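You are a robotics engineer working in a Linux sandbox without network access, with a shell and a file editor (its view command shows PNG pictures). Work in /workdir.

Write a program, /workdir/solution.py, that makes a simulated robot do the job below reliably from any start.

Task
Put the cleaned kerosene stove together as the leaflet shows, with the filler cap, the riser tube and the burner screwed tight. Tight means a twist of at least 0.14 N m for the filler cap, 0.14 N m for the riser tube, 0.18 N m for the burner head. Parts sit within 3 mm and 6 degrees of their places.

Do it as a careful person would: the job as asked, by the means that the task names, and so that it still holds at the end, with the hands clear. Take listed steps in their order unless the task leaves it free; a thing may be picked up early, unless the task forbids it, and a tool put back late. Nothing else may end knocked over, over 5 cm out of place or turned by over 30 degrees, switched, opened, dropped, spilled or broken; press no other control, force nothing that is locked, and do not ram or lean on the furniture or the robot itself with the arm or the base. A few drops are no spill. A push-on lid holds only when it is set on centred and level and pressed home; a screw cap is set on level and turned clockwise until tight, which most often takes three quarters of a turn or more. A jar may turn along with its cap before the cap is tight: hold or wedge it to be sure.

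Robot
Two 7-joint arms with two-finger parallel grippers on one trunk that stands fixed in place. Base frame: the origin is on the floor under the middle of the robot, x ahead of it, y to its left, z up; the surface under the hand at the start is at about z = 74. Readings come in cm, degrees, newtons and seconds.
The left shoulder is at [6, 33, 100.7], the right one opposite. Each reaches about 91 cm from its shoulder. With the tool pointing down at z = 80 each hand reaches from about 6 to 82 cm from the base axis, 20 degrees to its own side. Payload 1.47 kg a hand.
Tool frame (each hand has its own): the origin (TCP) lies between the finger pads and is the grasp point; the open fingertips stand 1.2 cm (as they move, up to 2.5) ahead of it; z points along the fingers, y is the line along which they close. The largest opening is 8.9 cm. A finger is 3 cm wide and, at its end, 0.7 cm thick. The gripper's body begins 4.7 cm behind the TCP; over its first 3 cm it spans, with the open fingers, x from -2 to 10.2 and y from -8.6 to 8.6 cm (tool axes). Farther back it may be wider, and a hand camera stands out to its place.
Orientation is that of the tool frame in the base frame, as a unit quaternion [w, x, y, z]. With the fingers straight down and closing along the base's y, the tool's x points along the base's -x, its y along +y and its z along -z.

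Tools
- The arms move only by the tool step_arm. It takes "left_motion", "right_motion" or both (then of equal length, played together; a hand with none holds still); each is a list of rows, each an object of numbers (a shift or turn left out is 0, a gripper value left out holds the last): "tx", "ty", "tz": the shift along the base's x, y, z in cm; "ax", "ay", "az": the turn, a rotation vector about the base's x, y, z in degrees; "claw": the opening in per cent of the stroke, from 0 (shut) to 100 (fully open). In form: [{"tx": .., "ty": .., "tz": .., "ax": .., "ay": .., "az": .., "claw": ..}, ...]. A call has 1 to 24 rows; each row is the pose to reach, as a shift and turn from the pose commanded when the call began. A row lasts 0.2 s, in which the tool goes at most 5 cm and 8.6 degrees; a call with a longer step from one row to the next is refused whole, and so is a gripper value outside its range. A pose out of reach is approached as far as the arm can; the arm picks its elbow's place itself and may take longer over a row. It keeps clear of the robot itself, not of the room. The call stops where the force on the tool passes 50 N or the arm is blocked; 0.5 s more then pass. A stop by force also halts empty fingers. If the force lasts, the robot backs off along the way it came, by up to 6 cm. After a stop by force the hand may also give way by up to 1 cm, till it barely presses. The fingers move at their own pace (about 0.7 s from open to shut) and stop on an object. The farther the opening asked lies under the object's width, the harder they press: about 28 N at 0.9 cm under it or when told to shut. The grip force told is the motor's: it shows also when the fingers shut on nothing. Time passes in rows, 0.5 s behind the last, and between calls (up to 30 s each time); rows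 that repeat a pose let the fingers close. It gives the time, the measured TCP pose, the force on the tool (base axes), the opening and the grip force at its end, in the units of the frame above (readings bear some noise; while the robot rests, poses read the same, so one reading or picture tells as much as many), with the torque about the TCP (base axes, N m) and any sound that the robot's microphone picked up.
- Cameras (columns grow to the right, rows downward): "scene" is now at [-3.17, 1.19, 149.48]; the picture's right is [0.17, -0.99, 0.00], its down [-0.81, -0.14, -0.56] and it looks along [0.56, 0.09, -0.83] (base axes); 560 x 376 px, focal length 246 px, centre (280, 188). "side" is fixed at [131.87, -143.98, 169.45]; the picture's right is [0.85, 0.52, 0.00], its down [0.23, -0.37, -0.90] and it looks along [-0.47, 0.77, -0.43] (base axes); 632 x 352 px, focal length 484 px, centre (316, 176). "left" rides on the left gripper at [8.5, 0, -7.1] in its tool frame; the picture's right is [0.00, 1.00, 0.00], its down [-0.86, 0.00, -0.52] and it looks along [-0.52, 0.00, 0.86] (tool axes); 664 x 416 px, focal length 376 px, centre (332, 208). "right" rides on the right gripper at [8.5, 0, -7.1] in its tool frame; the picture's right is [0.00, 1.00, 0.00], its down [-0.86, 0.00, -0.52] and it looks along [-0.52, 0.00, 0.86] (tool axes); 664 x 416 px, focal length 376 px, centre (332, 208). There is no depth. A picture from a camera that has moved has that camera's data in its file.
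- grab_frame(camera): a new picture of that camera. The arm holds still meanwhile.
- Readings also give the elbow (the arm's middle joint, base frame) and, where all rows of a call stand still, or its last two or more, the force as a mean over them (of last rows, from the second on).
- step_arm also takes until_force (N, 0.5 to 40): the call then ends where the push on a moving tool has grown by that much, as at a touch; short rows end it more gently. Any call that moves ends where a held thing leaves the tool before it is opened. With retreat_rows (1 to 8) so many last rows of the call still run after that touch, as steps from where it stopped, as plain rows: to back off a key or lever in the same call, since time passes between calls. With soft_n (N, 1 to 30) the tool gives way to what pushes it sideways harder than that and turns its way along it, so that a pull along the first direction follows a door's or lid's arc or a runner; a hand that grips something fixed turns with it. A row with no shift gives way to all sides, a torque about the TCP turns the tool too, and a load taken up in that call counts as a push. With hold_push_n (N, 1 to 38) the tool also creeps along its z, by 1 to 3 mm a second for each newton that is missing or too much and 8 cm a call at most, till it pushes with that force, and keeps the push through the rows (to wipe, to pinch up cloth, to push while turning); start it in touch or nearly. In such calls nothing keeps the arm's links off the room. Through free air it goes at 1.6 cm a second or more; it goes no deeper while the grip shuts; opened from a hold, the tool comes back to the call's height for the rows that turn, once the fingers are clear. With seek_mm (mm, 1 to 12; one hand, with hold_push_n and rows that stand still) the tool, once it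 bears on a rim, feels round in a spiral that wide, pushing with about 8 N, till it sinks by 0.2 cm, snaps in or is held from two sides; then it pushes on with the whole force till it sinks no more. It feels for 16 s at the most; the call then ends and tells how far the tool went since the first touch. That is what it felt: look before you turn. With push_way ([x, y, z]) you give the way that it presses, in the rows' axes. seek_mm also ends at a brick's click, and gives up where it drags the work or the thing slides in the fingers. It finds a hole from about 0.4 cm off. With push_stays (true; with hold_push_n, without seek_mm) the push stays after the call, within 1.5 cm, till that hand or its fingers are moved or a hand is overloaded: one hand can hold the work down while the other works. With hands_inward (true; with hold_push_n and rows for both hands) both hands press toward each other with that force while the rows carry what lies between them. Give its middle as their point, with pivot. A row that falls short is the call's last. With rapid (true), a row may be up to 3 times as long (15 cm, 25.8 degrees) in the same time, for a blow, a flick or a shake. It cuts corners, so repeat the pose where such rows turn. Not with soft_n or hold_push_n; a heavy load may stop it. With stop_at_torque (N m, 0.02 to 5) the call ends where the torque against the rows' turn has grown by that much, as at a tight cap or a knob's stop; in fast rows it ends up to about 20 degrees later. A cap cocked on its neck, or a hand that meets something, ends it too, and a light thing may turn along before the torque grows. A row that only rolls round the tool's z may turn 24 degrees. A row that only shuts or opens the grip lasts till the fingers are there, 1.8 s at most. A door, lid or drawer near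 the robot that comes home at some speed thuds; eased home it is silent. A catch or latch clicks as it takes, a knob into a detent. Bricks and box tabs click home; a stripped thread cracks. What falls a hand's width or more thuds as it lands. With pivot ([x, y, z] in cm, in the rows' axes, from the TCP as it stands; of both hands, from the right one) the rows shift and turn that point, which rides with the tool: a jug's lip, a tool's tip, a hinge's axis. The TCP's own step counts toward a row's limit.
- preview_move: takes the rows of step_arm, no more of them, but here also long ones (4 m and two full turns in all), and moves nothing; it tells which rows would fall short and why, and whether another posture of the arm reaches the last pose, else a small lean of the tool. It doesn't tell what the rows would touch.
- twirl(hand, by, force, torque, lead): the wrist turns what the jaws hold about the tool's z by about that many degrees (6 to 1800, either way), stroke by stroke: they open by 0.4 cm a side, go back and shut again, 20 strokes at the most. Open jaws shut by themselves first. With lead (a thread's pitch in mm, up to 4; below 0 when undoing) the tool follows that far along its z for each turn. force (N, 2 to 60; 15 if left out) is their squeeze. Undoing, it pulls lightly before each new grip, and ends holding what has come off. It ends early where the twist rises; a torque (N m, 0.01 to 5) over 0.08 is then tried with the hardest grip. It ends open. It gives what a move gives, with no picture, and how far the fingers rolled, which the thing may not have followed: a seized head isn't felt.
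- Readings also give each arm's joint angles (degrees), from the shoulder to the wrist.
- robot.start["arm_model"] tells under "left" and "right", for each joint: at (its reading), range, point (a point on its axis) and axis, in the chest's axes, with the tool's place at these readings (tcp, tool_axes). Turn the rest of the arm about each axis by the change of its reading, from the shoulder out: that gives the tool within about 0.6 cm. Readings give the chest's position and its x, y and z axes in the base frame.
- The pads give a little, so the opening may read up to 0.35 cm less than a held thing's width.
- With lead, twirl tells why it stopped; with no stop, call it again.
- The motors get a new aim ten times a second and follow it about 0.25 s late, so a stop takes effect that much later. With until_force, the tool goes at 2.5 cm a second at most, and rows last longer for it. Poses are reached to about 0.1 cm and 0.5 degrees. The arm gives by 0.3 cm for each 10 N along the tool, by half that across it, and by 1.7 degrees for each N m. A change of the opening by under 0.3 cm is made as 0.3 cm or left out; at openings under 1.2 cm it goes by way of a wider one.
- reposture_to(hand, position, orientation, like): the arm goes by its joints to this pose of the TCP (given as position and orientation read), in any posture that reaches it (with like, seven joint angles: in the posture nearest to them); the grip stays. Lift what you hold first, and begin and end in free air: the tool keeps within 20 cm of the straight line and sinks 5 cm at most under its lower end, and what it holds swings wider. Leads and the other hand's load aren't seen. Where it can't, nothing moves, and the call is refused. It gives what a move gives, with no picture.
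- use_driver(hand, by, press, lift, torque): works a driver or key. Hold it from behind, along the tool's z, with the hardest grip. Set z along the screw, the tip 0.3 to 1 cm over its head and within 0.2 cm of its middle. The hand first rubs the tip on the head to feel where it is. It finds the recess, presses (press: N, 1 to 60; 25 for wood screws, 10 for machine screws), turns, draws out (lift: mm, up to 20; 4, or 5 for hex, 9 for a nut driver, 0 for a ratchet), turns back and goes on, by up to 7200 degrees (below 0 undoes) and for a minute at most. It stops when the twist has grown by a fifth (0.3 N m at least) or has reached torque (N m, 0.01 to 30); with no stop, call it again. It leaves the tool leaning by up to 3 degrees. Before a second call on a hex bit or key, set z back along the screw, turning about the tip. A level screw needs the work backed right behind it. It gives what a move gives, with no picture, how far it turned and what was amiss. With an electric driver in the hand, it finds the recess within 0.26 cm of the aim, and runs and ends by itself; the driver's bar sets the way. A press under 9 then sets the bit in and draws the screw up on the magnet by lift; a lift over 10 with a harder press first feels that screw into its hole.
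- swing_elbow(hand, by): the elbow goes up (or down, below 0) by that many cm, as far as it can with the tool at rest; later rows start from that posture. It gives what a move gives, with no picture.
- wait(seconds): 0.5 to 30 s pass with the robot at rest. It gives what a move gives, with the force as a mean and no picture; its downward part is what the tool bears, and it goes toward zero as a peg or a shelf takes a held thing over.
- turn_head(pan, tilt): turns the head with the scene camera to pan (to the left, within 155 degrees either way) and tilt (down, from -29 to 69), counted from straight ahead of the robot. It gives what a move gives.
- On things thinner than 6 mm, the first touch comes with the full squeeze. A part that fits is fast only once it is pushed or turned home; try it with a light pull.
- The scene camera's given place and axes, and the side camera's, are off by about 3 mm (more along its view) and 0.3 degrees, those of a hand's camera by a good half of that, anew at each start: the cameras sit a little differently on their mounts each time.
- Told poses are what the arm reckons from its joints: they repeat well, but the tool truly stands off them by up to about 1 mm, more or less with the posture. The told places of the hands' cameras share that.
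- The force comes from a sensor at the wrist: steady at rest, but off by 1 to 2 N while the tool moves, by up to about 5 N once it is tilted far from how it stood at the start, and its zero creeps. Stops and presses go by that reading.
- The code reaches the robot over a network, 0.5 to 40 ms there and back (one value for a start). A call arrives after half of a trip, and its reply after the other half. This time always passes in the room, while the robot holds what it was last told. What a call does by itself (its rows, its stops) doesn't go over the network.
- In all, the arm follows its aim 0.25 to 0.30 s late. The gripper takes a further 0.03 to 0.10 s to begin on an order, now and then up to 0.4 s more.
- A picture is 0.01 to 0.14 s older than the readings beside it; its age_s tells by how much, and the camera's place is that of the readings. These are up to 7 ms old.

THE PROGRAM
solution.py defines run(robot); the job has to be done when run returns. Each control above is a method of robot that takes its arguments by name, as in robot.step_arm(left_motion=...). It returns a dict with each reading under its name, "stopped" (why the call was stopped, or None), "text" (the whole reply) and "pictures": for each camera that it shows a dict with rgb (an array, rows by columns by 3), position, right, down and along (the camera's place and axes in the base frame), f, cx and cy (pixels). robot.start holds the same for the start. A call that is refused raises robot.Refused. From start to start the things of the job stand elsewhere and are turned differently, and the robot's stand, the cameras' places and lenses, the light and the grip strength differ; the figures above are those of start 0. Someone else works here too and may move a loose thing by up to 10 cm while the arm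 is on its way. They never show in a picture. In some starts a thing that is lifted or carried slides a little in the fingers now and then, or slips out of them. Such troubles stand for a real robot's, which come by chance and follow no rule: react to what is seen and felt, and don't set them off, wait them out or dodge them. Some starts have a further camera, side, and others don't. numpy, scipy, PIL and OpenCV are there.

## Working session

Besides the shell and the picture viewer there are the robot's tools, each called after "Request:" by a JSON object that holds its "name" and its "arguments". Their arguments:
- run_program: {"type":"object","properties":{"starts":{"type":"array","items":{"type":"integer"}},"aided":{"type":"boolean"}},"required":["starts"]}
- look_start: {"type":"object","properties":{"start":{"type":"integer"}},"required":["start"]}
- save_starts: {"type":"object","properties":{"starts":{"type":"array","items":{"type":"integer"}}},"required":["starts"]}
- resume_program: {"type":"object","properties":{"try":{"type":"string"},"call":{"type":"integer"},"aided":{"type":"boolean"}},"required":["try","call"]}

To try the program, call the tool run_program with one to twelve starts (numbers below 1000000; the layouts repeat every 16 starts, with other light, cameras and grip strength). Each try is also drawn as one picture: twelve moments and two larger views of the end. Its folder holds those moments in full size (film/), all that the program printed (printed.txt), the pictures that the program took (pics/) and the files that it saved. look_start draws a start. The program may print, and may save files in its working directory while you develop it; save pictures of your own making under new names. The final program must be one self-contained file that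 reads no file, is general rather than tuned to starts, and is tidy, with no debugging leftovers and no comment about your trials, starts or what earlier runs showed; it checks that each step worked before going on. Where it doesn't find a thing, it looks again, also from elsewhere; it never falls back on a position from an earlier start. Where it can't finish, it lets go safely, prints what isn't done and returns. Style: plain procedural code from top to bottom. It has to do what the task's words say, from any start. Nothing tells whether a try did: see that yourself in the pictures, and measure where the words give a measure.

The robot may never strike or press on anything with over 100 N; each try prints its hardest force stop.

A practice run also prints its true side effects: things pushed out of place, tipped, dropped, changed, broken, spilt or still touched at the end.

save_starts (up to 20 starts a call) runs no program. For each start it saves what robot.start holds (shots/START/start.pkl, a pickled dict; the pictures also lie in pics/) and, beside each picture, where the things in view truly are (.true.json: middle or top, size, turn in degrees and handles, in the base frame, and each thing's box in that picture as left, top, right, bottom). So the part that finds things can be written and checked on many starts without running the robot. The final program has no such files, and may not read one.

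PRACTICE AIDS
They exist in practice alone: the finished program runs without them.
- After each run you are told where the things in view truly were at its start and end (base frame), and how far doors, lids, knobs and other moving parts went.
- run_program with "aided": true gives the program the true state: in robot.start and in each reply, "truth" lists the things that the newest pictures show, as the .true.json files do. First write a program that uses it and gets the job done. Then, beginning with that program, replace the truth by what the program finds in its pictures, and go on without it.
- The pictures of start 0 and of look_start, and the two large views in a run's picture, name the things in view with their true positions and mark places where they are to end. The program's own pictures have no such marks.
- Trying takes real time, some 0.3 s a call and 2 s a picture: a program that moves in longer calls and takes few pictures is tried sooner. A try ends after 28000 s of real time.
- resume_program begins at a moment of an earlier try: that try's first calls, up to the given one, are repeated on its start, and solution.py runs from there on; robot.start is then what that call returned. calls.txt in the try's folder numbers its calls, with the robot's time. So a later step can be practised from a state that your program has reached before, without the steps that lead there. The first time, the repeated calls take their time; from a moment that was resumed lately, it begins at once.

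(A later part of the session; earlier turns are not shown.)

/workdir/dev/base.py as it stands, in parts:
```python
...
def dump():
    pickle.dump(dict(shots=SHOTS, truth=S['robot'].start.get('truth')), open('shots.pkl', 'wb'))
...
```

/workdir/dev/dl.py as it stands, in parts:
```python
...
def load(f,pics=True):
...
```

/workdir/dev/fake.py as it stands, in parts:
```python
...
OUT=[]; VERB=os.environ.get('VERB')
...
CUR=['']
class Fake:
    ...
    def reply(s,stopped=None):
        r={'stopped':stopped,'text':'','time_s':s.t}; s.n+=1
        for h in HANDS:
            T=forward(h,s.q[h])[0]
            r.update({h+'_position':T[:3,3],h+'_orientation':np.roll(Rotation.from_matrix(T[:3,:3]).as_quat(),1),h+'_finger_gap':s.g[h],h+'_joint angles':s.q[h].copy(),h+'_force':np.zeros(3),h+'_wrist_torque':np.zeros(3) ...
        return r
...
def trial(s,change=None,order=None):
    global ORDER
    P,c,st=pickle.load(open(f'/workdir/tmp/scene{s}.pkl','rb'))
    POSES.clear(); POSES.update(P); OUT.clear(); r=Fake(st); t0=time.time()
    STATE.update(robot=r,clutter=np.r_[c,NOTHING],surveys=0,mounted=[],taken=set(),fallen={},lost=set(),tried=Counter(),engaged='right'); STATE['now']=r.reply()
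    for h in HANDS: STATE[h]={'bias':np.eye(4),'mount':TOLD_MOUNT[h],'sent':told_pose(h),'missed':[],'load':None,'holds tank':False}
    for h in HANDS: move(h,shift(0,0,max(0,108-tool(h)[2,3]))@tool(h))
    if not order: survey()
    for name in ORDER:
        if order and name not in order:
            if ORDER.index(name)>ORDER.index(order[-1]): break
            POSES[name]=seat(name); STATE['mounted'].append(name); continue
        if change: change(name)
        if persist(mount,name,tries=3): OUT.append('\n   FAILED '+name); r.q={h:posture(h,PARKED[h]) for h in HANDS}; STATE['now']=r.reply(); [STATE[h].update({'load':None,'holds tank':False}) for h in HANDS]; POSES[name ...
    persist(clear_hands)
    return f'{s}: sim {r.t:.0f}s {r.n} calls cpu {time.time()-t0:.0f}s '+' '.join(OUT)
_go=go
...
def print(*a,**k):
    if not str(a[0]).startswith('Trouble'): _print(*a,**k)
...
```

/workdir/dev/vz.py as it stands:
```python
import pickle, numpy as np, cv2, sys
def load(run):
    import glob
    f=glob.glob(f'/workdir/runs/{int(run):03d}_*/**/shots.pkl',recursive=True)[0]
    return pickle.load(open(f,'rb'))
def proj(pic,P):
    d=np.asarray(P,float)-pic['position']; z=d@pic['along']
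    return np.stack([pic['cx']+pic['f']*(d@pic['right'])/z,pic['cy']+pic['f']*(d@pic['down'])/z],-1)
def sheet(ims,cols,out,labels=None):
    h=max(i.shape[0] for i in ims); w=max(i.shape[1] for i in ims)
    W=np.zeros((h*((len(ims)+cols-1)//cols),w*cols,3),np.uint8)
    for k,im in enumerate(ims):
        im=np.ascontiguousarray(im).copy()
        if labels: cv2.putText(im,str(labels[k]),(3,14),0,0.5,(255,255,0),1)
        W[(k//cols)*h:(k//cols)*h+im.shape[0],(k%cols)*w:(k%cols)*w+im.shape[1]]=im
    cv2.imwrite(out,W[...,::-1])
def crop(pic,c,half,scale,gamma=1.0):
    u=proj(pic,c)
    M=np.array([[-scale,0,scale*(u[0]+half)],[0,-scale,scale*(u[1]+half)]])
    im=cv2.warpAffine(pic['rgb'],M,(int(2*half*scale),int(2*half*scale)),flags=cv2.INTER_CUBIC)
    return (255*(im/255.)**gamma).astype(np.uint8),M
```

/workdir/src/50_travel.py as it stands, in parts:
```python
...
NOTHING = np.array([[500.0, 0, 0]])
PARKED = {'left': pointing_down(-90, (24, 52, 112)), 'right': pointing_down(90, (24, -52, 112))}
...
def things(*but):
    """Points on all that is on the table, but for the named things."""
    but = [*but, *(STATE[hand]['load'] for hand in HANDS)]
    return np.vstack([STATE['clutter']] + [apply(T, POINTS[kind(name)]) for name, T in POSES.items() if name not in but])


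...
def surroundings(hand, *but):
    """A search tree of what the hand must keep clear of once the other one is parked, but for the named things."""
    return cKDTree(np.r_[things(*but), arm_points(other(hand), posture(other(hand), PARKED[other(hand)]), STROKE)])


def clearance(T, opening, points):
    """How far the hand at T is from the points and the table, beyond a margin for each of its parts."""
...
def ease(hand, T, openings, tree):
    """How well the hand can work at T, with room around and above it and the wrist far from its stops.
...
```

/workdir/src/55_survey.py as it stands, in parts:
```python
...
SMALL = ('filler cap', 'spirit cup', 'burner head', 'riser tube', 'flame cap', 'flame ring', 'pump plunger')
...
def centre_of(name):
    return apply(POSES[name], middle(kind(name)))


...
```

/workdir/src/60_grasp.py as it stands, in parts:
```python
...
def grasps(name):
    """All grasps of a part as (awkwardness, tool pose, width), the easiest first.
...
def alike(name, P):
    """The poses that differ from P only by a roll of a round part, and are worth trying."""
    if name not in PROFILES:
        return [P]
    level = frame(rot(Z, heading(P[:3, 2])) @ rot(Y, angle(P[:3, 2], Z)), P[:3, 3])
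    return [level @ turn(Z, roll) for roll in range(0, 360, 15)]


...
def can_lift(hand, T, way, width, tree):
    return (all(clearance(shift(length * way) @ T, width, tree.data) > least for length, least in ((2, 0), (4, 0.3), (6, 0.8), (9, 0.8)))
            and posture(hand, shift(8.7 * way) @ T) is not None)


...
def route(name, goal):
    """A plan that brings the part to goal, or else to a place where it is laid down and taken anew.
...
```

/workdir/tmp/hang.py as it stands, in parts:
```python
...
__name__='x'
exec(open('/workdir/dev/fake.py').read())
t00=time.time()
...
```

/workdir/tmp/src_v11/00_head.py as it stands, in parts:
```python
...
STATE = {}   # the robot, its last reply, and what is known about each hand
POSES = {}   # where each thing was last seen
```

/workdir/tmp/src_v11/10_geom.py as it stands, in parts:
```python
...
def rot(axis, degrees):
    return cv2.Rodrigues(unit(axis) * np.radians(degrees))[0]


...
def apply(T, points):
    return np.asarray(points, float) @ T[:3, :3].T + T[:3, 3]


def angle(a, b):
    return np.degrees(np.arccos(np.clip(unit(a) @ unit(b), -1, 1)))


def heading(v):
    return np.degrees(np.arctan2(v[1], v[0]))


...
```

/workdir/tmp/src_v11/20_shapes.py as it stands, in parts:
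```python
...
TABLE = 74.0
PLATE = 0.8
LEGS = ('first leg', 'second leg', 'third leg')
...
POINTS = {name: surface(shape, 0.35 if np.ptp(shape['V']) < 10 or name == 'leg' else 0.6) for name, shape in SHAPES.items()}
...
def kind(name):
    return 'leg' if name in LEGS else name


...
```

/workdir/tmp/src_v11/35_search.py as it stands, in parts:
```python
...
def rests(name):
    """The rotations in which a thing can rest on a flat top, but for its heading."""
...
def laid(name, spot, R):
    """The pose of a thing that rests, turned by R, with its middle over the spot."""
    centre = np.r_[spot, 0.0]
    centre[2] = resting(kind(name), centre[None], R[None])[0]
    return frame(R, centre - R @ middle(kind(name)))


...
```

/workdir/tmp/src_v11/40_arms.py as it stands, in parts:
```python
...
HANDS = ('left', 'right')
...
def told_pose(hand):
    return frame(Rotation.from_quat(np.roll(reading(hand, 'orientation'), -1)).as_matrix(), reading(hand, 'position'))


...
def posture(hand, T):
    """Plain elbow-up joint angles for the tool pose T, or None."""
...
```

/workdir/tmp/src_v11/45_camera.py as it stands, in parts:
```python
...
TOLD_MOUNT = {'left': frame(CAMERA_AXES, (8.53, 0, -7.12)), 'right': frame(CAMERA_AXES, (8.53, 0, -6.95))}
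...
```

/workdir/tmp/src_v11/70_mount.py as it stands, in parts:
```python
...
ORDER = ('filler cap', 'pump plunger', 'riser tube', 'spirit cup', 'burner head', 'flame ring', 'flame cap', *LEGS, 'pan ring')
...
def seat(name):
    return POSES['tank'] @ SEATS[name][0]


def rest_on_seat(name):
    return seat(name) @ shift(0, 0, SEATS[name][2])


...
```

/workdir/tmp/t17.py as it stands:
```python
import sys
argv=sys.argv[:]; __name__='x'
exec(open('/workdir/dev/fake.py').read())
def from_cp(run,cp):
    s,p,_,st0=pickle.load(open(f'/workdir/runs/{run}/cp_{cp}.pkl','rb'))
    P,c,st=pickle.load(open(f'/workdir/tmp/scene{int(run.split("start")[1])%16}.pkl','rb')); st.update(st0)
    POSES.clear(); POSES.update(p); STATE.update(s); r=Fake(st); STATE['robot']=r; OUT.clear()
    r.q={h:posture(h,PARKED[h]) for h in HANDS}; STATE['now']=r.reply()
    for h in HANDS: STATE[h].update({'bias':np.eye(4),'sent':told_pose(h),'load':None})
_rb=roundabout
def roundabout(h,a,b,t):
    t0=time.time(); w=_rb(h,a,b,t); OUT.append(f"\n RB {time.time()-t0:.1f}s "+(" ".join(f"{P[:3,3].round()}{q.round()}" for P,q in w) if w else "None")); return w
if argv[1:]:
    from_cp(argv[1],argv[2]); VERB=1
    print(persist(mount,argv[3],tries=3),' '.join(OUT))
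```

```bash
cd /workdir && cat src/20_shapes.py; grep -n "def hand_boxes" -A22 src/*.py; grep -n "def rests" -A28 src/*.py; grep -n "def laid" -A12 src/*.py; grep -n "def ground" -A12 src/*.py
```

```text
# -------------------------------------------------------------------- shapes
# A part's origin is the middle of its foot and its z points up as it is mounted.

TABLE = 74.0
PLATE = 0.8
LEGS = ('first leg', 'second leg', 'third leg')

PROFILES = {
    'filler cap': [(0.69, 0), (1.42, 0), (1.42, 1.4), (0.9, 1.52), (0, 1.6), (0, 1.3), (0.69, 1.3)],
    'pump plunger': [(0, 0), (0.69, 0), (0.69, 0.85), (0.27, 0.85), (0.27, 2.57), (0.4, 2.57), (0.68, 2.97),
                     (0.68, 3.96), (1.13, 3.96), (1.13, 4.57), (0.27, 4.57), (0.27, 5.57), (0.78, 5.57),
                     (1.19, 5.87), (1.19, 7.0), (0.76, 7.27), (0, 7.28)],
    'riser tube': [(0.55, 0), (1.32, 0), (1.32, 1.8), (0.68, 2.2), (0.68, 3.0), (1.07, 3.19), (1.07, 3.4),
                   (0.37, 3.4), (0.37, 4.54), (0.27, 4.69), (0, 4.69), (0, 1.2), (0.55, 1.2)],
    'spirit cup': [(0.45, 0), (2.69, 0), (2.69, 1.2), (2.5, 1.2), (2.5, 0.16), (0.45, 0.16)],
    'burner head': [(0.4, 0), (1.29, 0), (1.29, 0.4), (0.9, 0.72), (0.9, 1.35), (1.7, 2.1), (1.7, 3.2), (2.68, 3.2),
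                    (2.68, 3.5), (2.09, 3.5), (2.09, 4.68), (1.89, 4.9), (1.25, 4.9), (1.12, 4.75), (1.12, 3.65),
                    (0, 3.65), (0, 1.0), (0.4, 1.0)],
    'flame ring': [(2.2, 0), (2.49, 0), (2.49, 1.8), (2.2, 1.8)],
    'flame cap': [(0, 0), (1.0, 0), (1.0, 0.7), (1.48, 0.7), (1.69, 1.0), (1.18, 1.23), (1.18, 2.07), (0.94, 2.23),
                  (0, 2.31)],
    'pan ring': [(6.19, 0), (8.89, 0), (8.89, 0.98), (8.39, 0.98), (8.29, 0.72), (6.8, 0.72), (6.7, 0.98), (6.19, 0.98)],
    'tank body': [(0, 0), (7.4, 0), (7.4, 0.6), (8.36, 1.08), (8.36, 4.19), (7.7, 5.08), (5.6, 6.6), (2.8, 7.45), (0, 7.7)],
}

# Places in the tank's frame, whose x points the way of the pump tube.
FILLER_NECK = turn(Z, 120) @ shift(6.0, 0, 7.3)
CENTRE_NECK = shift(0, 0, 8.3)
PUMP_MOUTH = shift(9.2, 0, 9.92) @ turn(Y, 40)
SOCKETS = [turn(Z, a) @ shift(9.3, 0, 5.05) @ turn(Z, 180) for a in (60, 180, 300)]
RACK_SLOTS = [shift(0, y, PLATE) @ turn(Y, 1.4) for y in (-5.5, 0, 5.5)]


def neck(radius, T):
    return lathe([(0, -1.6), (radius, -1.6), (radius, 0), (0.49, 0), (0.49, 0.86), (0.39, 1.0), (0, 1.0)], T, 24)


def socket(T):
    outer = [(-0.83, -0.6), (1.0, -0.6), (1.0, 0.6), (-0.83, 0.6)]
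    inner = [(-0.53, -0.28), (0.53, -0.28), (0.53, 0.28), (-0.53, 0.28)]
    V = [(x, y, z) for ring, z in ((outer, -3.97), (outer, 0), (inner, 0), (inner, -3.97)) for x, y in ring]
    F = []
    for a in range(4):
        for k in range(4):
            b, m = (a + 1) % 4, (k + 1) % 4
            F += [(4 * a + k, 4 * a + m, 4 * b + m), (4 * a + k, 4 * b + m, 4 * b + k)]
    return apply(T, V), np.array(F)


def leg_solids():
    """The bar, the arm that bears the pan ring (along x) and the horn above it."""
    return [prism(points, -0.24, 0.24) for points in (
        [(-0.3, 0), (0.3, 0), (0.49, 0.6), (0.49, 17.67), (-0.49, 17.67), (-0.49, 0.6)],
        [(0.49, 16.5), (3.99, 17.2), (3.99, 17.67), (0.49, 17.67)],
        [(-0.49, 17.67), (0.1, 17.67), (0.1, 18.2), (-0.32, 19.08), (-0.49, 19.08)])]


SOLIDS = {name: [lathe(profile, n=30 if np.max(profile) < 8 else 66)] for name, profile in PROFILES.items()}
SOLIDS['tank fittings'] = [neck(1.31, CENTRE_NECK), neck(1.21, FILLER_NECK), *map(socket, SOCKETS),
                           lathe([(0, -5), (1.07, -5), (1.07, 0), (0.8, 0), (0.8, -4), (0, -4)], PUMP_MOUTH, 24)]
SOLIDS['tank'] = SOLIDS['tank body'] + SOLIDS['tank fittings']
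SOLIDS['leg'] = leg_solids()
SOLIDS['filler hole'] = [lathe([(0, 0), (0.69, 0), (0, 0.02)])]
SOLIDS['rack blocks'] = [box(-1.59, 1.59, -7.48, 7.48, PLATE, 3.8), box(7.2, 10.8, -12.8, -9.2, PLATE, 3.8)]
SOLIDS['rack'] = SOLIDS['rack blocks'] + [box(-4.95, 12.95, -14.95, 8.95, 0, PLATE)]
SOLIDS['board'] = [box(-17, 17, -12.5, 12.5, 0, PLATE), box(3.5, 4.5, -9, 9, PLATE, 1.6), box(10.5, 11.5, -7, 7, PLATE, 1.6)]
SHAPES = {name: mesh(*solids) for name, solids in SOLIDS.items()}
POINTS = {name: surface(shape, 0.35 if np.ptp(shape['V']) < 10 or name == 'leg' else 0.6) for name, shape in SHAPES.items()}
PLATES = {'board': ((-17, -12.5), (17, 12.5)), 'rack': ((-4.95, -14.95), (12.95, 8.95))}


def kind(name):
    return 'leg' if name in LEGS else name


def fingertip(opening):
    """How far the fingertips stand ahead of the TCP; the linkage swings them on an arc."""
    return np.sqrt(5.5 ** 2 - (opening / 2 - 0.95) ** 2) - 3.0


def rounded(half, z0, z1):
    c = 0.21
    return [(-half, z0), (half, z0), (half, z1 - c), (half - c, z1), (c - half, z1), (-half, z1 - c)]


def finger_shape(opening):
    tip, y, solids = fingertip(opening), opening / 2, []
    for s in (-1, 1):
        solids += [prism(rounded(1.47, tip - 3.8, tip - 0.128), s * y, s * (y + 0.204)),
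                   prism(rounded(1.544, tip - 3.9, tip), s * (y + 0.205), s * (y + 0.696)),
                   box(-0.733, 0.733, s * (y + 0.697), s * (y + 1.396), tip - 3.9, tip - 1.112)]
    return mesh(*solids)


def knuckle_shape(opening):
    tip, y = fingertip(opening), opening / 2
    return mesh(*[box(-1.6, 1.6, s * (y + 0.3), s * (y + 3.2), tip - 7, tip - 3.5) for s in (-1, 1)])


def hand_boxes(opening):
    """Boxes (low corner, high corner) in the tool frame that hold the hand; the first two are the fingertips."""
    tip, y = fingertip(opening), opening / 2
    pairs = [((-1.55, y, tip - 4), (1.55, y + 0.7, tip)), ((-0.8, y, tip - 4), (0.8, y + 1.4, tip - 1.1)),
             ((-1.6, y, tip - 6), (1.6, y + 2.7, tip - 3.1))]
    boxes = [b for lo, hi in pairs for b in ((lo, hi), ((lo[0], -hi[1], lo[2]), (hi[0], -lo[1], hi[2])))]
    wide = max(y + 4.2, 5.6)
    return np.array(boxes + [((-2, -wide, -11), (2, wide, -4.7)), ((-3.9, -4.5, -16), (3.9, 4.5, -7.7)),
                             ((0, -2.6, -11), (10.3, 2.6, -5.6)), ((-4.8, -4.8, -28), (4.8, 4.8, -15))])

src/20_shapes.py:100:def hand_boxes(opening):
src/20_shapes.py-101-    """Boxes (low corner, high corner) in the tool frame that hold the hand; the first two are the fingertips."""
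src/20_shapes.py-102-    tip, y = fingertip(opening), opening / 2
src/20_shapes.py-103-    pairs = [((-1.55, y, tip - 4), (1.55, y + 0.7, tip)), ((-0.8, y, tip - 4), (0.8, y + 1.4, tip - 1.1)),
src/20_shapes.py-104-             ((-1.6, y, tip - 6), (1.6, y + 2.7, tip - 3.1))]
src/20_shapes.py-105-    boxes = [b for lo, hi in pairs for b in ((lo, hi), ((lo[0], -hi[1], lo[2]), (hi[0], -lo[1], hi[2])))]
src/20_shapes.py-106-    wide = max(y + 4.2, 5.6)
src/20_shapes.py-107-    return np.array(boxes + [((-2, -wide, -11), (2, wide, -4.7)), ((-3.9, -4.5, -16), (3.9, 4.5, -7.7)),
src/20_shapes.py-108-                             ((0, -2.6, -11), (10.3, 2.6, -5.6)), ((-4.8, -4.8, -28), (4.8, 4.8, -15))])
src/20_shapes.py-109-
src/35_search.py:16:def rests(name):
src/35_search.py-17-    """The rotations in which a thing can rest on a flat top, but for its heading."""
src/35_search.py-18-    if name in PROFILES and name not in LEVEL:
src/35_search.py-19-        half = np.array(PROFILES[name], float)
src/35_search.py-20-        hull = cv2.convexHull(np.float32(np.r_[half, half * [-1, 1]]))[:, 0]
src/35_search.py-21-        sides = np.roll(hull, -1, 0) - hull
src/35_search.py-22-        tilts = {round(abs(heading(side))) for side in sides if np.linalg.norm(side) > 1.1} | {180}
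src/35_search.py-23-        return [rot(Y, tilt) for tilt in sorted(tilts) if tilt < 170 or name in INVERTIBLE]
src/35_search.py-24-    return [rot(X, 90), rot(X, -90), rot(Y, 78.3), rot(Y, -90)] if name == 'leg' else [np.eye(3)]
src/35_search.py-25-
src/35_search.py-26-
src/35_search.py-27-def template(name, R):
src/35_search.py-28-    """For the thing turned by R and seen from above: 40 points on its silhouette and 24 on any of its edges.
src/35_search.py-29-
src/35_search.py-30-    Each comes with its outward normal, about the thing's middle and in its own axes.
src/35_search.py-31-    """
src/35_search.py-32-    eye = frame(R.T @ rot(X, 180), middle(name) + R.T @ Z * 40)
src/35_search.py-33-    view = {'T': eye, 'f': 800, 'centre': np.array([500, 500]), 'rgb': np.empty((1000, 1000, 0)), 'hiders': []}
src/35_search.py-34-    points = []
src/35_search.py-35-    for rim, count in ((True, 40), (False, 24)):
src/35_search.py-36-        own, pixels, normal, _ = outline(view, SHAPES[name], np.eye(4), rim=rim)
src/35_search.py-37-        order = np.argsort(np.arctan2(*(pixels - 500).T))
src/35_search.py-38-        pick = order[np.arange(count) * len(order) // count]
src/35_search.py-39-        points.append(np.stack([own[pick] - middle(name), normal[pick] @ eye[:3, :2].T]))
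src/35_search.py-40-    return np.concatenate(points, 1).astype(np.float32)
src/35_search.py-41-
src/35_search.py-42-
src/35_search.py-43-def brass(rgb):
src/35_search.py-44-    """How surely each pixel is yellowish, or so bright that it has no colour left."""
src/35_search.py:159:def laid(name, spot, R):
src/35_search.py-160-    """The pose of a thing that rests, turned by R, with its middle over the spot."""
src/35_search.py-161-    centre = np.r_[spot, 0.0]
src/35_search.py-162-    centre[2] = resting(kind(name), centre[None], R[None])[0]
src/35_search.py-163-    return frame(R, centre - R @ middle(kind(name)))
src/35_search.py-164-
src/35_search.py-165-
src/35_search.py-166-def search(name, views, spots, count=12):
src/35_search.py-167-    """The likeliest poses of a thing that rests near one of the spots (x, y), the best first, with their likeness."""
src/35_search.py-168-    size = np.ptp(SHAPES[name]['V'], axis=0).max()
src/35_search.py-169-    spots = promising(name, views, spots)
src/35_search.py-170-    if size > 30:
src/35_search.py-171-        spots = spots[np.unique(np.round(spots / 1.5), axis=0, return_index=True)[1]]
src/35_search.py:141:def ground(points):
src/35_search.py-142-    """The height of the table, or of the plate on it, under each point."""
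src/35_search.py-143-    height = np.full(points.shape[:-1], TABLE)
src/35_search.py-144-    for name, (low, high) in PLATES.items():
src/35_search.py-145-        if name in POSES:
src/35_search.py-146-            own = apply(np.linalg.inv(POSES[name]), points)
src/35_search.py-147-            height[(own[..., 0] > low[0]) & (own[..., 0] < high[0]) & (own[..., 1] > low[1]) & (own[..., 1] < high[1])] += PLATE
src/35_search.py-148-    return height
src/35_search.py-149-
src/35_search.py-150-
src/35_search.py-151-def resting(name, centres, rotations):
src/35_search.py-152-    """The heights at which the middle of a thing so placed and turned touches the ground."""
src/35_search.py-153-    if name in LEVEL:
```

```bash
cd /workdir && export OMP_NUM_THREADS=1 && cat > tmp/t44.py <<'E'
import sys; sys.argv=sys.argv[:1]
exec(open('/workdir/tmp/t17.py').read())
from_cp('038_start196','done_filler_cap')
name='pump plunger'
print({k:(v[:3,3].round(1),round(heading(v[:3,0]))) for k,v in POSES.items() if k in ('rack','tank','board',*LEGS)})
print(rests(name))
R=[r for r in rests(name) if abs(r[2,2])<.3][0]
P=laid(name,[29.38,30.19],rot(Z,heading([-0.27,0.96,0]))@R); POSES[name]=P; print(P.round(2))
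trees={h:surroundings(h,name) for h in HANDS}
for k,(awk,G,w) in enumerate(grasps(name)):
    best=[]
    for Q in alike(name,P):
        T=Q@G
        if angle(T[:3,2],-Z)>82: continue
        best.append((round(min(clearance(T,o,trees['left'].data) for o in (w,w+.6)),2),round(angle(T[:3,2],-Z)),posture('left',T) is not None, ease('left',T,(w+.6,w),trees['left']), can_lift('left',T,Z,w,trees['left'])))
    print(k,awk,w,sorted(best,key=lambda b:-b[0])[:3])
E
python3 tmp/t44.py; cat dev/data.py | head -30
```

```text
{'rack': (array([39.9, 32.8, 73.9]), 89), 'tank': (array([44.2, 15. , 74.1]), 175), 'board': (array([ 40.4, -13.9,  73.9]), -1), 'first leg': (array([45.4, 32.8, 74.7]), 89), 'second leg': (array([39.9, 32.8, 74.7]), 89), 'third leg': (array([34.4, 32.9, 74.7]), 89)}
[array([[1., 0., 0.],
       [0., 1., 0.],
       [0., 0., 1.]]), array([[ 0.1 ,  0.  ,  0.99],
       [ 0.  ,  1.  ,  0.  ],
       [-0.99,  0.  ,  0.1 ]]), array([[ 0.03,  0.  ,  1.  ],
       [ 0.  ,  1.  ,  0.  ],
       [-1.  ,  0.  ,  0.03]]), array([[ 0.,  0.,  1.],
       [ 0.,  1.,  0.],
       [-1.,  0.,  0.]]), array([[-1.,  0.,  0.],
       [ 0.,  1.,  0.],
       [-0.,  0., -1.]])]
[[-0.03 -0.96 -0.27 30.36]
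 [ 0.1  -0.27  0.96 26.71]
 [-0.99  0.    0.1  74.71]
 [ 0.    0.    0.    1.  ]]
0 0 2.38 []
1 20 2.38 [(np.float64(-0.55), 64, False, None, True), (np.float64(-1.04), 65, True, None, False), (np.float64(-1.04), 65, True, None, False)]
2 20 2.38 [(np.float64(-4.14), 79, True, None, False), (np.float64(-4.14), 79, True, None, False), (np.float64(-4.2), 74, True, None, False)]
3 40 2.38 [(np.float64(-0.51), 44, True, None, False), (np.float64(-1.0), 46, False, None, True), (np.float64(-1.24), 46, True, None, False)]
4 60 2.38 [(np.float64(0.13), 24, True, None, False), (np.float64(-0.09), 28, False, None, False), (np.float64(-0.51), 37, False, None, False)]
5 75 2.38 [(np.float64(0.27), 17, False, None, False), (np.float64(-0.19), 31, False, None, False), (np.float64(-0.54), 45, False, None, False)]
6 75 2.38 [(np.float64(0.27), 17, False, None, False), (np.float64(-0.19), 31, False, None, False), (np.float64(-0.54), 45, False, None, False)]
7 90 2.38 [(np.float64(0.34), 16, False, None, False), (np.float64(-0.16), 31, False, None, False), (np.float64(-0.58), 45, False, None, False)]
8 90 2.38 [(np.float64(0.34), 16, False, None, False), (np.float64(-0.16), 31, False, None, False), (np.float64(-0.58), 45, False, None, False)]
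9 90 7.28 [(np.float64(-0.25), 16, False, None, False), (np.float64(-0.58), 31, False, None, False), (np.float64(-0.69), 6, True, None, False)]
10 115 2.38 [(np.float64(-0.24), 34, True, None, False), (np.float64(-0.68), 43, True, None, True), (np.float64(-0.83), 31, True, None, False)]
11 115 2.38 [(np.float64(-0.24), 34, False, None, False), (np.float64(-0.68), 43, True, None, True), (np.float64(-0.83), 31, True, None, False)]
12 140 2.38 [(np.float64(-1.47), 44, True, None, False), (np.float64(-2.02), 46, True, None, False), (np.float64(-2.02), 46, True, None, False)]
13 140 2.38 [(np.float64(-3.6), 56, True, None, False), (np.float64(-4.14), 57, True, None, False), (np.float64(-4.14), 57, True, None, False)]
14 140 2.38 [(np.float64(-1.04), 62, True, None, False), (np.float64(-2.05), 68, True, None, True), (np.float64(-2.38), 57, True, None, False)]
15 160 2.38 [(np.float64(0.13), 24, True, None, False), (np.float64(-0.09), 28, False, None, False), (np.float64(-0.51), 37, False, None, False)]
16 160 2.38 [(np.float64(-0.31), 44, True, None, False), (np.float64(-0.4), 46, False, None, False), (np.float64(-0.81), 51, False, None, False)]
17 160 2.38 [(np.float64(-1.14), 44, True, None, True), (np.float64(-1.6), 46, False, None, True), (np.float64(-1.6), 46, True, None, False)]
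import sys; sys.path.insert(0,'/workdir/dev')
import numpy as np, cv2, pickle, glob, json, time
from vz import sheet
np.set_printoptions(precision=2,suppress=True,linewidth=170)
for f in sorted(glob.glob('/workdir/src/*.py')): exec(compile(open(f).read(),f,'exec'))
def survey_views(s):
    f=sorted(glob.glob(f'/workdir/runs/009_start{s}/views.pkl')+glob.glob(f'/workdir/runs/010_start{s}/views.pkl'))[0]
    V=pickle.load(open(f,'rb'))
    if isinstance(V,tuple): V=V[0]
    for v in V: v['rgb']=v['rgb'].astype(np.float32); v['cues']={}; v['fresh']=np.ones_like(v['rgb'][...,0])
    return V
def true_things(s):
    th={}
    for f in sorted(glob.glob(f'/workdir/shots/{s%16}/pics/*.true.json')):
        for t in json.load(open(f))['things']: th[(t['name'],tuple(t['centre']))]=t
    return list(th.values())
def overlay(view,items,c=None,half=None,scale=3,gamma=0.7,spacing=3):
    pts=[outline({**view,'hiders':view['hiders']+[o for o in items if o[1] is not T and len(o[0]['V'])>100 and view.get('mutual')]},s,T,spacing) for s,T in items]
    allp=np.vstack([p[1] for p in pts]+[np.zeros((0,2))])
    if len(allp)==0: allp=np.array([[332,208.]])
    if c is None: c=(allp.min(0)+allp.max(0))/2
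    if half is None: half=(allp.max(0)-allp.min(0))/2+10
    half=np.ones(2)*half
    if scale>20: scale=scale/(2*half.max())
    M=np.array([[scale,0,scale*(half[0]-c[0])],[0,scale,scale*(half[1]-c[1])]])
    im=cv2.warpAffine(view['rgb'].astype(np.float32),M,(int(2*half[0]*scale),int(2*half[1]*scale)),flags=cv2.INTER_CUBIC)
    im=(255*(np.clip(im,0,255)/255.)**gamma).astype(np.uint8)
    for own,u,n,con in pts:
        for q,cc in zip(u@M[:,:2].T+M[:,2],con):
            cv2.circle(im,(int(q[0]*16),int(q[1]*16)),12,(0,255,0) if cc else (255,0,255),-1,cv2.LINE_AA,4)
```

```bash
cd /workdir && export OMP_NUM_THREADS=1 && cat > dev/tight.py <<'E'
# share of fallen parts that cannot be taken. usage: tight.py "layouts" seed n
import sys
argv=sys.argv[:]; __name__='x'
exec(open('/workdir/dev/fake.py').read())
def setup(s,name):
    P,c,st=pickle.load(open(f'/workdir/tmp/scene{s}.pkl','rb'))
    POSES.clear(); POSES.update(P); OUT.clear(); r=Fake(st)
    STATE.update(robot=r,clutter=np.r_[c,NOTHING],surveys=0,mounted=[],taken=set(),fallen={},lost=set(),tried=Counter(),engaged='right')
    r.q={h:posture(h,PARKED[h]) for h in HANDS}; STATE['now']=r.reply()
    for h in HANDS: STATE[h]={'bias':np.eye(4),'mount':TOLD_MOUNT[h],'sent':told_pose(h),'missed':[],'load':None,'holds tank':False}
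    for n in ORDER[:ORDER.index(name)]: POSES[n]=seat(n); STATE['mounted'].append(n)
    CUR[0]=name
def fallen_pose(name,rng):
    a,b=centre_of(name)[:2],seat(name)[:2,3]; p=things(name); p=p[(p[:,2]>TABLE+PLATE+.3)&(p[:,2]<TABLE+4.5)]; tr=cKDTree(p[:,:2])
    while True:
        spot=a+(b-a)*rng.uniform(0,1)+rng.normal(0,6,2)
        R=rests(kind(name)); R=R[:2] if name in LEGS else R
        R=[r for r in R if abs(r[2,2])<.5] if name in ('pump plunger','riser tube') else R
        T=laid(name,spot,rot(Z,rng.uniform(0,360))@R[rng.integers(len(R))])
        if np.linalg.norm(spot-POSES['tank'][:2,3])>8.5 and tr.query(apply(T,POINTS[kind(name)])[:,:2])[0].min()>0.2 and spot[0]>10: return T
if argv[1:]:
  bad=[];n=0
  for s in eval(argv[1]):
    rng=np.random.default_rng(1000*int(argv[2])+s)
    for name in SMALL+LEGS:
        for _ in range(int(argv[3])):
            setup(s,name); T=POSES[name]=fallen_pose(name,rng); t0=time.time(); n+=1
            try: route(name,rest_on_seat(name))
            except Trouble as e:
                near_=min((cKDTree(apply(P,POINTS[kind(k)])[apply(P,POINTS[kind(k)])[:,2]>TABLE+1.2]).query(apply(T,POINTS[kind(name)]))[0].min(),k) for k,P in POSES.items() if k not in (name,'pan ring','flame ring','spirit cup'))
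                print(s,name,centre_of(name).round(1),'tilt',round(angle(T[:3,2],Z)),'near',round(near_[0],1),near_[1],f'{time.time()-t0:.0f}s',flush=True); bad.append((s,name,T))
  print(len(bad),'of',n); pickle.dump(bad,open(f'/workdir/tmp/tight_{argv[2]}_{eval(argv[1])[0]}.pkl','wb'))
E
(timeout 570 python3 dev/tight.py "list(range(0,8))" 1 2 > tmp/tight0.txt 2>&1 &) ; timeout 570 python3 dev/tight.py "list(range(8,16))" 1 2 > tmp/tight1.txt 2>&1; sleep 3; cat tmp/tight0.txt tmp/tight1.txt
```

```text
0 pump plunger [62.5 25.5 75.2] tilt 90 near 7.7 tank 11s
0 first leg [39.6 34.4 75. ] tilt 90 near 0.8 rack 3s
1 riser tube [ 37.1 -11.3  75.3] tilt 90 near 1.7 burner head 19s
1 riser tube [ 44.4 -11.4  76.1] tilt 90 near 3.3 tank 19s
8 filler cap [45.2  1.8 74.8] tilt 180 near 2.8 tank 26s
8 pump plunger [58.5 34.5 75.9] tilt 88 near 1.8 rack 17s
8 first leg [43.7 37.2 75. ] tilt 90 near 1.2 rack 3s
8 first leg [45.  29.1 75. ] tilt 90 near 0.6 rack 3s
8 second leg [44.8 28.9 75. ] tilt 90 near 1.4 rack 3s
9 filler cap [ 27.4 -13.3  75.6] tilt 180 near 3.9 riser tube 18s
```

```bash
cd /workdir && cp -r src tmp/src_v12 && cat dev/drop.py dev/tumble.py dev/dbg.py dev/build.sh dev/ed.py; cat src/10_geom.py | head -80; grep -n "fallen'\]" src/*.py
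```

```text
# ---- development only: lets parts fall on purpose, to try the recovery
import random
DROP = {}
TRUE_NAME = lambda n: 'stove leg' if n in LEGS else n
def _fall(hand, phase):
    name = STATE[hand]['load']
    if not name or DROP.get(name) != phase: return
    DROP[name] = None
    STATE['fallen'][name] = POSES[name], tool(hand) @ STATE[hand]['grip']; STATE['lost'].add(name); STATE[hand]['load'] = None
    log('DROP', name, phase, apply(STATE['fallen'][name][1], middle(kind(name))))
    play(hand, [row(opening=gap(hand) + 1.6)] * 7)
    raise Trouble('the %s slipped out of the fingers' % name)
_take, _jump, _in_hand, _lower, _locate, _look2 = take, jump, in_hand, lower, locate, look
def take(name, plan):
    _take(name, plan); _fall(plan['hand'], 'lift')
def jump(hand, T, q, *a):
    if not a and DROP.get(STATE[hand]['load']) == 'carry' and distance(tool(hand), T)[0] > 8:
        q0 = reading(hand, 'joint angles'); m = q0 + (q - q0) * random.uniform(0.3, 0.85)
        if _jump(hand, forward(hand, m)[0], m): _fall(hand, 'carry')
    return _jump(hand, T, q, *a)
def in_hand(hand, view):
    s = _in_hand(hand, view)
    if random.random() < 0.6: _fall(hand, 'hover')
    return s
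def lower(hand, *a):
    _fall(hand, 'hover'); _fall(hand, 'carry')
    return _lower(hand, *a)
TRUTH = {}
class _Spy:
    def __init__(s, r): s.r = r
    def __getattr__(s, k): return getattr(s.r, k)
    def grab_frame(s, **a):
        r = s.r.grab_frame(**a)
        for t in r.get('truth') or []:
            TRUTH[t['name'], tuple(np.round(np.array(t['centre']) / 1.5)) if t['name'] == 'stove leg' else 0] = t
        return r
_recover = recover
def recover(name):
    TRUTH.clear()
    try: _recover(name)
    finally:
        T = POSES[name]; c = centre_of(name); known = [centre_of(l) for l in LEGS if l != name]
        ts = [t for t in TRUTH.values() if t['name'] == TRUE_NAME(name) and (name not in LEGS or min(np.linalg.norm(k - t['centre']) for k in known) > 1)]
        log('LOCATED', name, name not in STATE['lost'], c, round(angle(T[:3, 2], Z)), 'true', [(t['centre'], t['tilt'], round(float(np.linalg.norm(c - t['centre'])), 1)) for t in ts])
def _pack(v):
    d = {a: b for a, b in v.items() if isinstance(a, str) and a not in ('hiders', 'fresh', 'cues')}
    d['rgb'] = cv2.imencode('.png', np.clip(v['rgb'] + .5, 0, 255).astype(np.uint8))[1]
    return d
def locate(name, views, spot):
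    pickle.dump({'name': name, 'views': [_pack(v) for v in views], 'before': [_pack(v) for v in STATE['overview']] if len(views) > 2 else [], 'spot': spot,
                 'poses': dict(POSES), 'truth': list(TRUTH.values()), 'fallen': STATE['fallen'][name],
                 'state': {k: v for k, v in STATE.items() if k not in ('robot', 'now', 'overview')},
                 'start': {k: STATE['robot'].start[k] for k in ('arm_model', 'chest position')}}, open('drop%04d.pkl' % DBG['calls'], 'wb'))
    T, m = _locate(name, views, spot)
    log('  locate', len(views), apply(T, middle(kind(name))).round(1), round(float(m), 2))
    return T, m
NEEDS = {'spirit cup': ['riser tube'], 'burner head': ['riser tube'], 'flame ring': ['burner head'], 'flame cap': ['burner head'], 'pan ring': list(LEGS)}
_persist, _run2 = persist, run
def persist(step, *a, tries=7):
    if step is not mount: return _persist(step, *a, tries=tries)
    if any(n not in STATE['mounted'] for n in NEEDS.get(a[0], [])): log('SKIPPED', a[0]); return None
    try: t = _persist(step, *a, tries=8)
    except Exception:
        import traceback; log(traceback.format_exc()); t = 'crash'
    if t: log('FAILED', a[0], t); _persist(free_hands, tries=2)
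    return None
def run(robot):
    random.seed(str(robot.start['left_position']) + str(robot.start['pictures']['left']['rgb'].sum()))
    for name in ORDER:
        if random.random() < {'pan ring': 1, 'riser tube': 0.4, 'burner head': 0.5}.get(name, 0.6):
            DROP[name] = random.choice(['lift', 'carry', 'hover', 'hover'])
    log('DROPS', DROP)
    _run2(_Spy(robot))
# ---- development only (after dbg.py, drop.py): tips small parts over and turns them upside down
TIP = {'filler cap': 1, 'spirit cup': 1, 'flame cap': 2}; INV = {'filler cap': 1, 'spirit cup': 1, 'flame cap': 1}
_take3, _route3 = take, route
def take(name, plan):
    _take3(name, plan)
    hand = plan['hand']
    if TIP.get(name) and POSES[name][2, 2] > 0.95:
        TIP[name] -= 1
        tree = surroundings(hand); ways = []
        for P in places_to_lay(name)[:5]:
            for az in range(0, 360, 30):
                for up in (4, 6):
                    Q = shift(*P[:2, 3], P[2, 3] + up) @ turn(Z, az) @ turn(Y, 80)
                    for roll in (0, 90, 180, 270):
                        T = carry_to(hand, Q @ turn(Z, roll)); e = ease(hand, T, [6], tree)
                        if e is not None: ways.append((e - up / 10, T))
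        if ways:
            go(hand, max(ways, key=lambda w: w[0])[1])
            DROP[name] = 'tip'; _fall(hand, 'tip')
def route(name, goal):
    if INV.get(name) and -0.6 < POSES[name][2, 2] < 0.3:
        INV[name] -= 1; TIP[name] = 0
        trees = {hand: surroundings(hand, name) for hand in HANDS}
        takes = workable(name, POSES[name], [(h, k) for h in HANDS for k in range(len(grasps(name)))], trees)
        ways = []
        for P in places_to_lay(name)[:5]:
            place = shift(0, 0, 0.2) @ laid(name, P[:2, 3], rot(Y, 180))
            ways.append((best_plan(name, takes, workable(name, place, takes, trees, [0.8])), place))
        plan, place = max(ways, key=lambda w: w[0]['merit'])
        if plan['merit'] > -5:
            log('INVERT', name); return plan, place
    return _route3(name, goal)
ORDER = ORDER[:7]
def run(robot):
    _run2(_Spy(robot))
# ---- development only: checkpoints, logging and overlays
import pickle, os, glob, time
np.set_printoptions(precision=2, suppress=True, linewidth=200)
DBG = {'calls': 0, 'views': [], 'n': 0, 'log': open('log.txt', 'w')}
def log(*a): print(*a, file=DBG['log'], flush=True)
def note(name, merit):
    log('  seen', name, round(float(merit), 2), apply(POSES[name], middle(kind(name))).round(2), 'tilt', round(angle(POSES[name][:3, 2], Z), 1), round(heading(POSES[name][:3, 0]), 1) if name not in PROFILES else '')
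def _flush():
    for k, v in DBG['views']:
        keep = {a: b for a, b in v.items() if isinstance(a, str) and a not in ('hiders', 'fresh', 'cues')}
        keep['rgb'] = cv2.imencode('.png', np.clip(v['rgb'] + .5, 0, 255).astype(np.uint8))[1]
        poses = dict(POSES)
        for h in HANDS:
            if STATE[h]['load'] and h == v['hand']: poses[STATE[h]['load']] = v['tool'] @ STATE[h]['grip']
        pickle.dump((keep, poses, v.get('load')), open('v%03d.pkl' % k, 'wb'))
    DBG['views'] = []
_call, _look = call, look
def call(control, **a):
    _flush()
    DBG['calls'] += 1
    try:
        return _call(control, **a)
    except STATE['robot'].Refused as e:
        DBG['calls'] -= 1; log('   REFUSED', control, str(e)[:150])
        if control == 'reposture_to':
            h = a['hand']; s = told_pose(h); R = Rotation.from_quat(np.roll(a['orientation'], -1)).as_matrix()
            why = STATE['robot'].preview_move(**{h + '_motion': [row(a['position'] - s[:3, 3], rotvec(R @ s[:3, :3].T))]})['text']
            log('      from', reading(h, 'joint angles').round(), 'to', np.round(a['like']), np.round(a['position'], 1), R[:, 2], why[:260])
        control = None; raise
    finally:
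        if control:
            r = STATE['now']
            h = a.get('hand') or ('left' if 'left_motion' in a else 'right')
            opts = {k: v for k, v in a.items() if k not in ('hand', 'left_motion', 'right_motion', 'position', 'orientation', 'like', 'push_way')}
            log('%d %s %s %s p%s f%s m%s g%.2f/%.0f %s' % (DBG['calls'], control[:4], h[0], opts or '', reading(h, 'position'), reading(h, 'force').round(1), reading(h, 'wrist_torque'), gap(h), reading(h, 'grasp_force'), (r['stopped'] or '')[:90]), *([reading(h, 'joint angles').round(), 'asked', np.round(a['like'])] if 'like' in a and np.abs(reading(h, 'joint angles') - a['like']).max() > 15 else []))
            if 'seek_mm' in a or 'sound' in r['text'] or 'heard' in r['text']: log('     TEXT', [l for l in r['text'].split('\n') if not l.startswith(('left_', 'right_', 'chest', 'head', 'time'))])
def look(hand):
    _flush()
    v = _look(hand); DBG['calls'] += 1; v['gap'] = gap(hand); v['load'] = STATE[hand]['load']
    DBG['views'].append((DBG['calls'], v)); log(DBG['calls'], 'look', hand)
    return v
def checkpoint(label):
    _flush()
    log('== checkpoint', label, 'call', DBG['calls'], 't', STATE['now']['time_s'], time.strftime('%H:%M:%S'))
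    pickle.dump(({k: v for k, v in STATE.items() if k not in ('robot', 'now', 'overview')}, POSES, DBG['calls'], {k: STATE['robot'].start[k] for k in ('arm_model', 'chest position')}), open('cp_%s.pkl' % label.replace(' ', '_'), 'wb'))
def begin(robot, cp):
    STATE.update(robot=robot, now=robot.start)
    s, p, DBG['calls'], st = pickle.load(open(glob.glob('/workdir/runs/' + cp)[0], 'rb'))
    STATE.update(s); POSES.update(p)
    for k in st: robot.start.setdefault(k, st[k])
_run = run
def run(robot):
    try: _run(robot)
    finally: _flush()
_roll = roll_tool
def roll_tool(hand, degrees, pace, **o):
    try: return _roll(hand, degrees, pace, **o)
    except STATE['robot'].Refused: return _roll(hand, degrees, 8.4, **o)
#!/bin/bash
# usage: build.sh [dev files appended]; with none, the logging lines are stripped
cd /workdir; python3 - "$@" <<'P'
import glob,sys,re
s='\n\n\n'.join(open(f).read().strip('\n') for f in sorted(glob.glob('src/*.py'))+['dev/'+a for a in sys.argv[1:]])+'\n'
if not sys.argv[1:]:
    s=re.sub(r'(?m)^ +(log|note|checkpoint)\(.*\n','',s)
open('solution.py','w').write(s)
compile(s,'solution.py','exec')
P
def sub(f,a,b,n=1):
    f=f if '/' in f else 'src/'+f
    s=open(f).read(); assert s.count(a)>=1,(f,a)
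    if n==1: assert s.count(a)==1,(f,a,s.count(a))
    open(f,'w').write(s.replace(a,b))
def between(f,a,b,new):
    f=f if '/' in f else 'src/'+f
    s=open(f).read(); i=s.index(a); j=s.index(b,i) if b else len(s)
    open(f,'w').write(s[:i]+new+s[j:])
# ------------------------------------------------------------------ geometry
# Lengths are in cm and angles in degrees. A pose is a 4 x 4 matrix.

X, Y, Z = np.eye(3)


def unit(v):
    return np.asarray(v, float) / max(np.linalg.norm(v), 1e-12)


def rot(axis, degrees):
    return cv2.Rodrigues(unit(axis) * np.radians(degrees))[0]


def rotvec(R):
    return np.degrees(Rotation.from_matrix(R).as_rotvec())


def frame(R=np.eye(3), p=(0, 0, 0)):
    T = np.eye(4)
    T[:3, :3], T[:3, 3] = R, p
    return T


def shift(*p):
    return frame(p=np.ravel(p))


def turn(axis, degrees):
    return frame(rot(axis, degrees))


def apply(T, points):
    return np.asarray(points, float) @ T[:3, :3].T + T[:3, 3]


def angle(a, b):
    return np.degrees(np.arccos(np.clip(unit(a) @ unit(b), -1, 1)))


def heading(v):
    return np.degrees(np.arctan2(v[1], v[0]))


def swing(a, b):
    """The shortest rotation that takes direction a to direction b."""
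    axis = np.cross(a, b)
    if np.linalg.norm(axis) < 1e-9:
        axis = np.cross(a, [0.6, 0.8, 0.01])
    return rot(axis, angle(a, b))


def lathe(profile, T=np.eye(4), n=36):
    """A solid of revolution about z from a closed, anticlockwise (r, z) outline."""
    r, z = np.array(profile, float).T
    a = 2 * np.pi * np.arange(n) / n
    V = np.stack([np.outer(r, np.cos(a)), np.outer(r, np.sin(a)), np.outer(z, np.ones(n))], -1)
    F = []
    for i in range(len(r)):
        j = (i + 1) % len(r)
        for k in range(n):
            m = (k + 1) % n
            if r[i] > 0:
                F.append((i * n + k, i * n + m, j * n + m * (r[j] > 0)))
            if r[j] > 0:
                F.append((i * n + k * (r[i] > 0), j * n + m, j * n + k))
    return apply(T, V.reshape(-1, 3)), np.array(F)


def prism(corners, y0, y1, T=np.eye(4)):
    """A convex, anticlockwise (x, z) outline, drawn out from y0 to y1."""
    n = len(corners)
    V = [(x, y, z) for y in sorted((y0, y1)) for x, z in corners]
    F = [f for i in range(1, n - 1) for f in ((0, i, i + 1), (n, n + i + 1, n + i))]
    F += [f for i in range(n) for j in [(i + 1) % n] for f in ((i, n + i, n + j), (i, n + j, j))]
    return apply(T, V), np.array(F)


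def box(x0, x1, y0, y1, z0, z1, T=np.eye(4)):
    return prism([(x0, z0), (x1, z0), (x1, z1), (x0, z1)], y0, y1, T)
src/40_arms.py:24:            STATE['fallen'][name] = POSES[name], tool(hand) @ STATE[hand]['grip']
src/55_survey.py:171:    return name in STATE['fallen'] or (abs(POSES[name][2, 2]) > 0.9 if name in LEGS else centre_of(name)[2] > TABLE + 6)
src/55_survey.py:189:        if name in STATE['fallen']:
src/55_survey.py:196:            STATE['fallen'].setdefault(name, (POSES[name], POSES[name]))
src/57_fallen.py:101:    source, left = STATE['fallen'][name]
src/57_fallen.py:140:    return name == 'filler cap' and name in STATE['fallen'] and hole_shown(reversed_cap(T)) > hole_shown(T)
```

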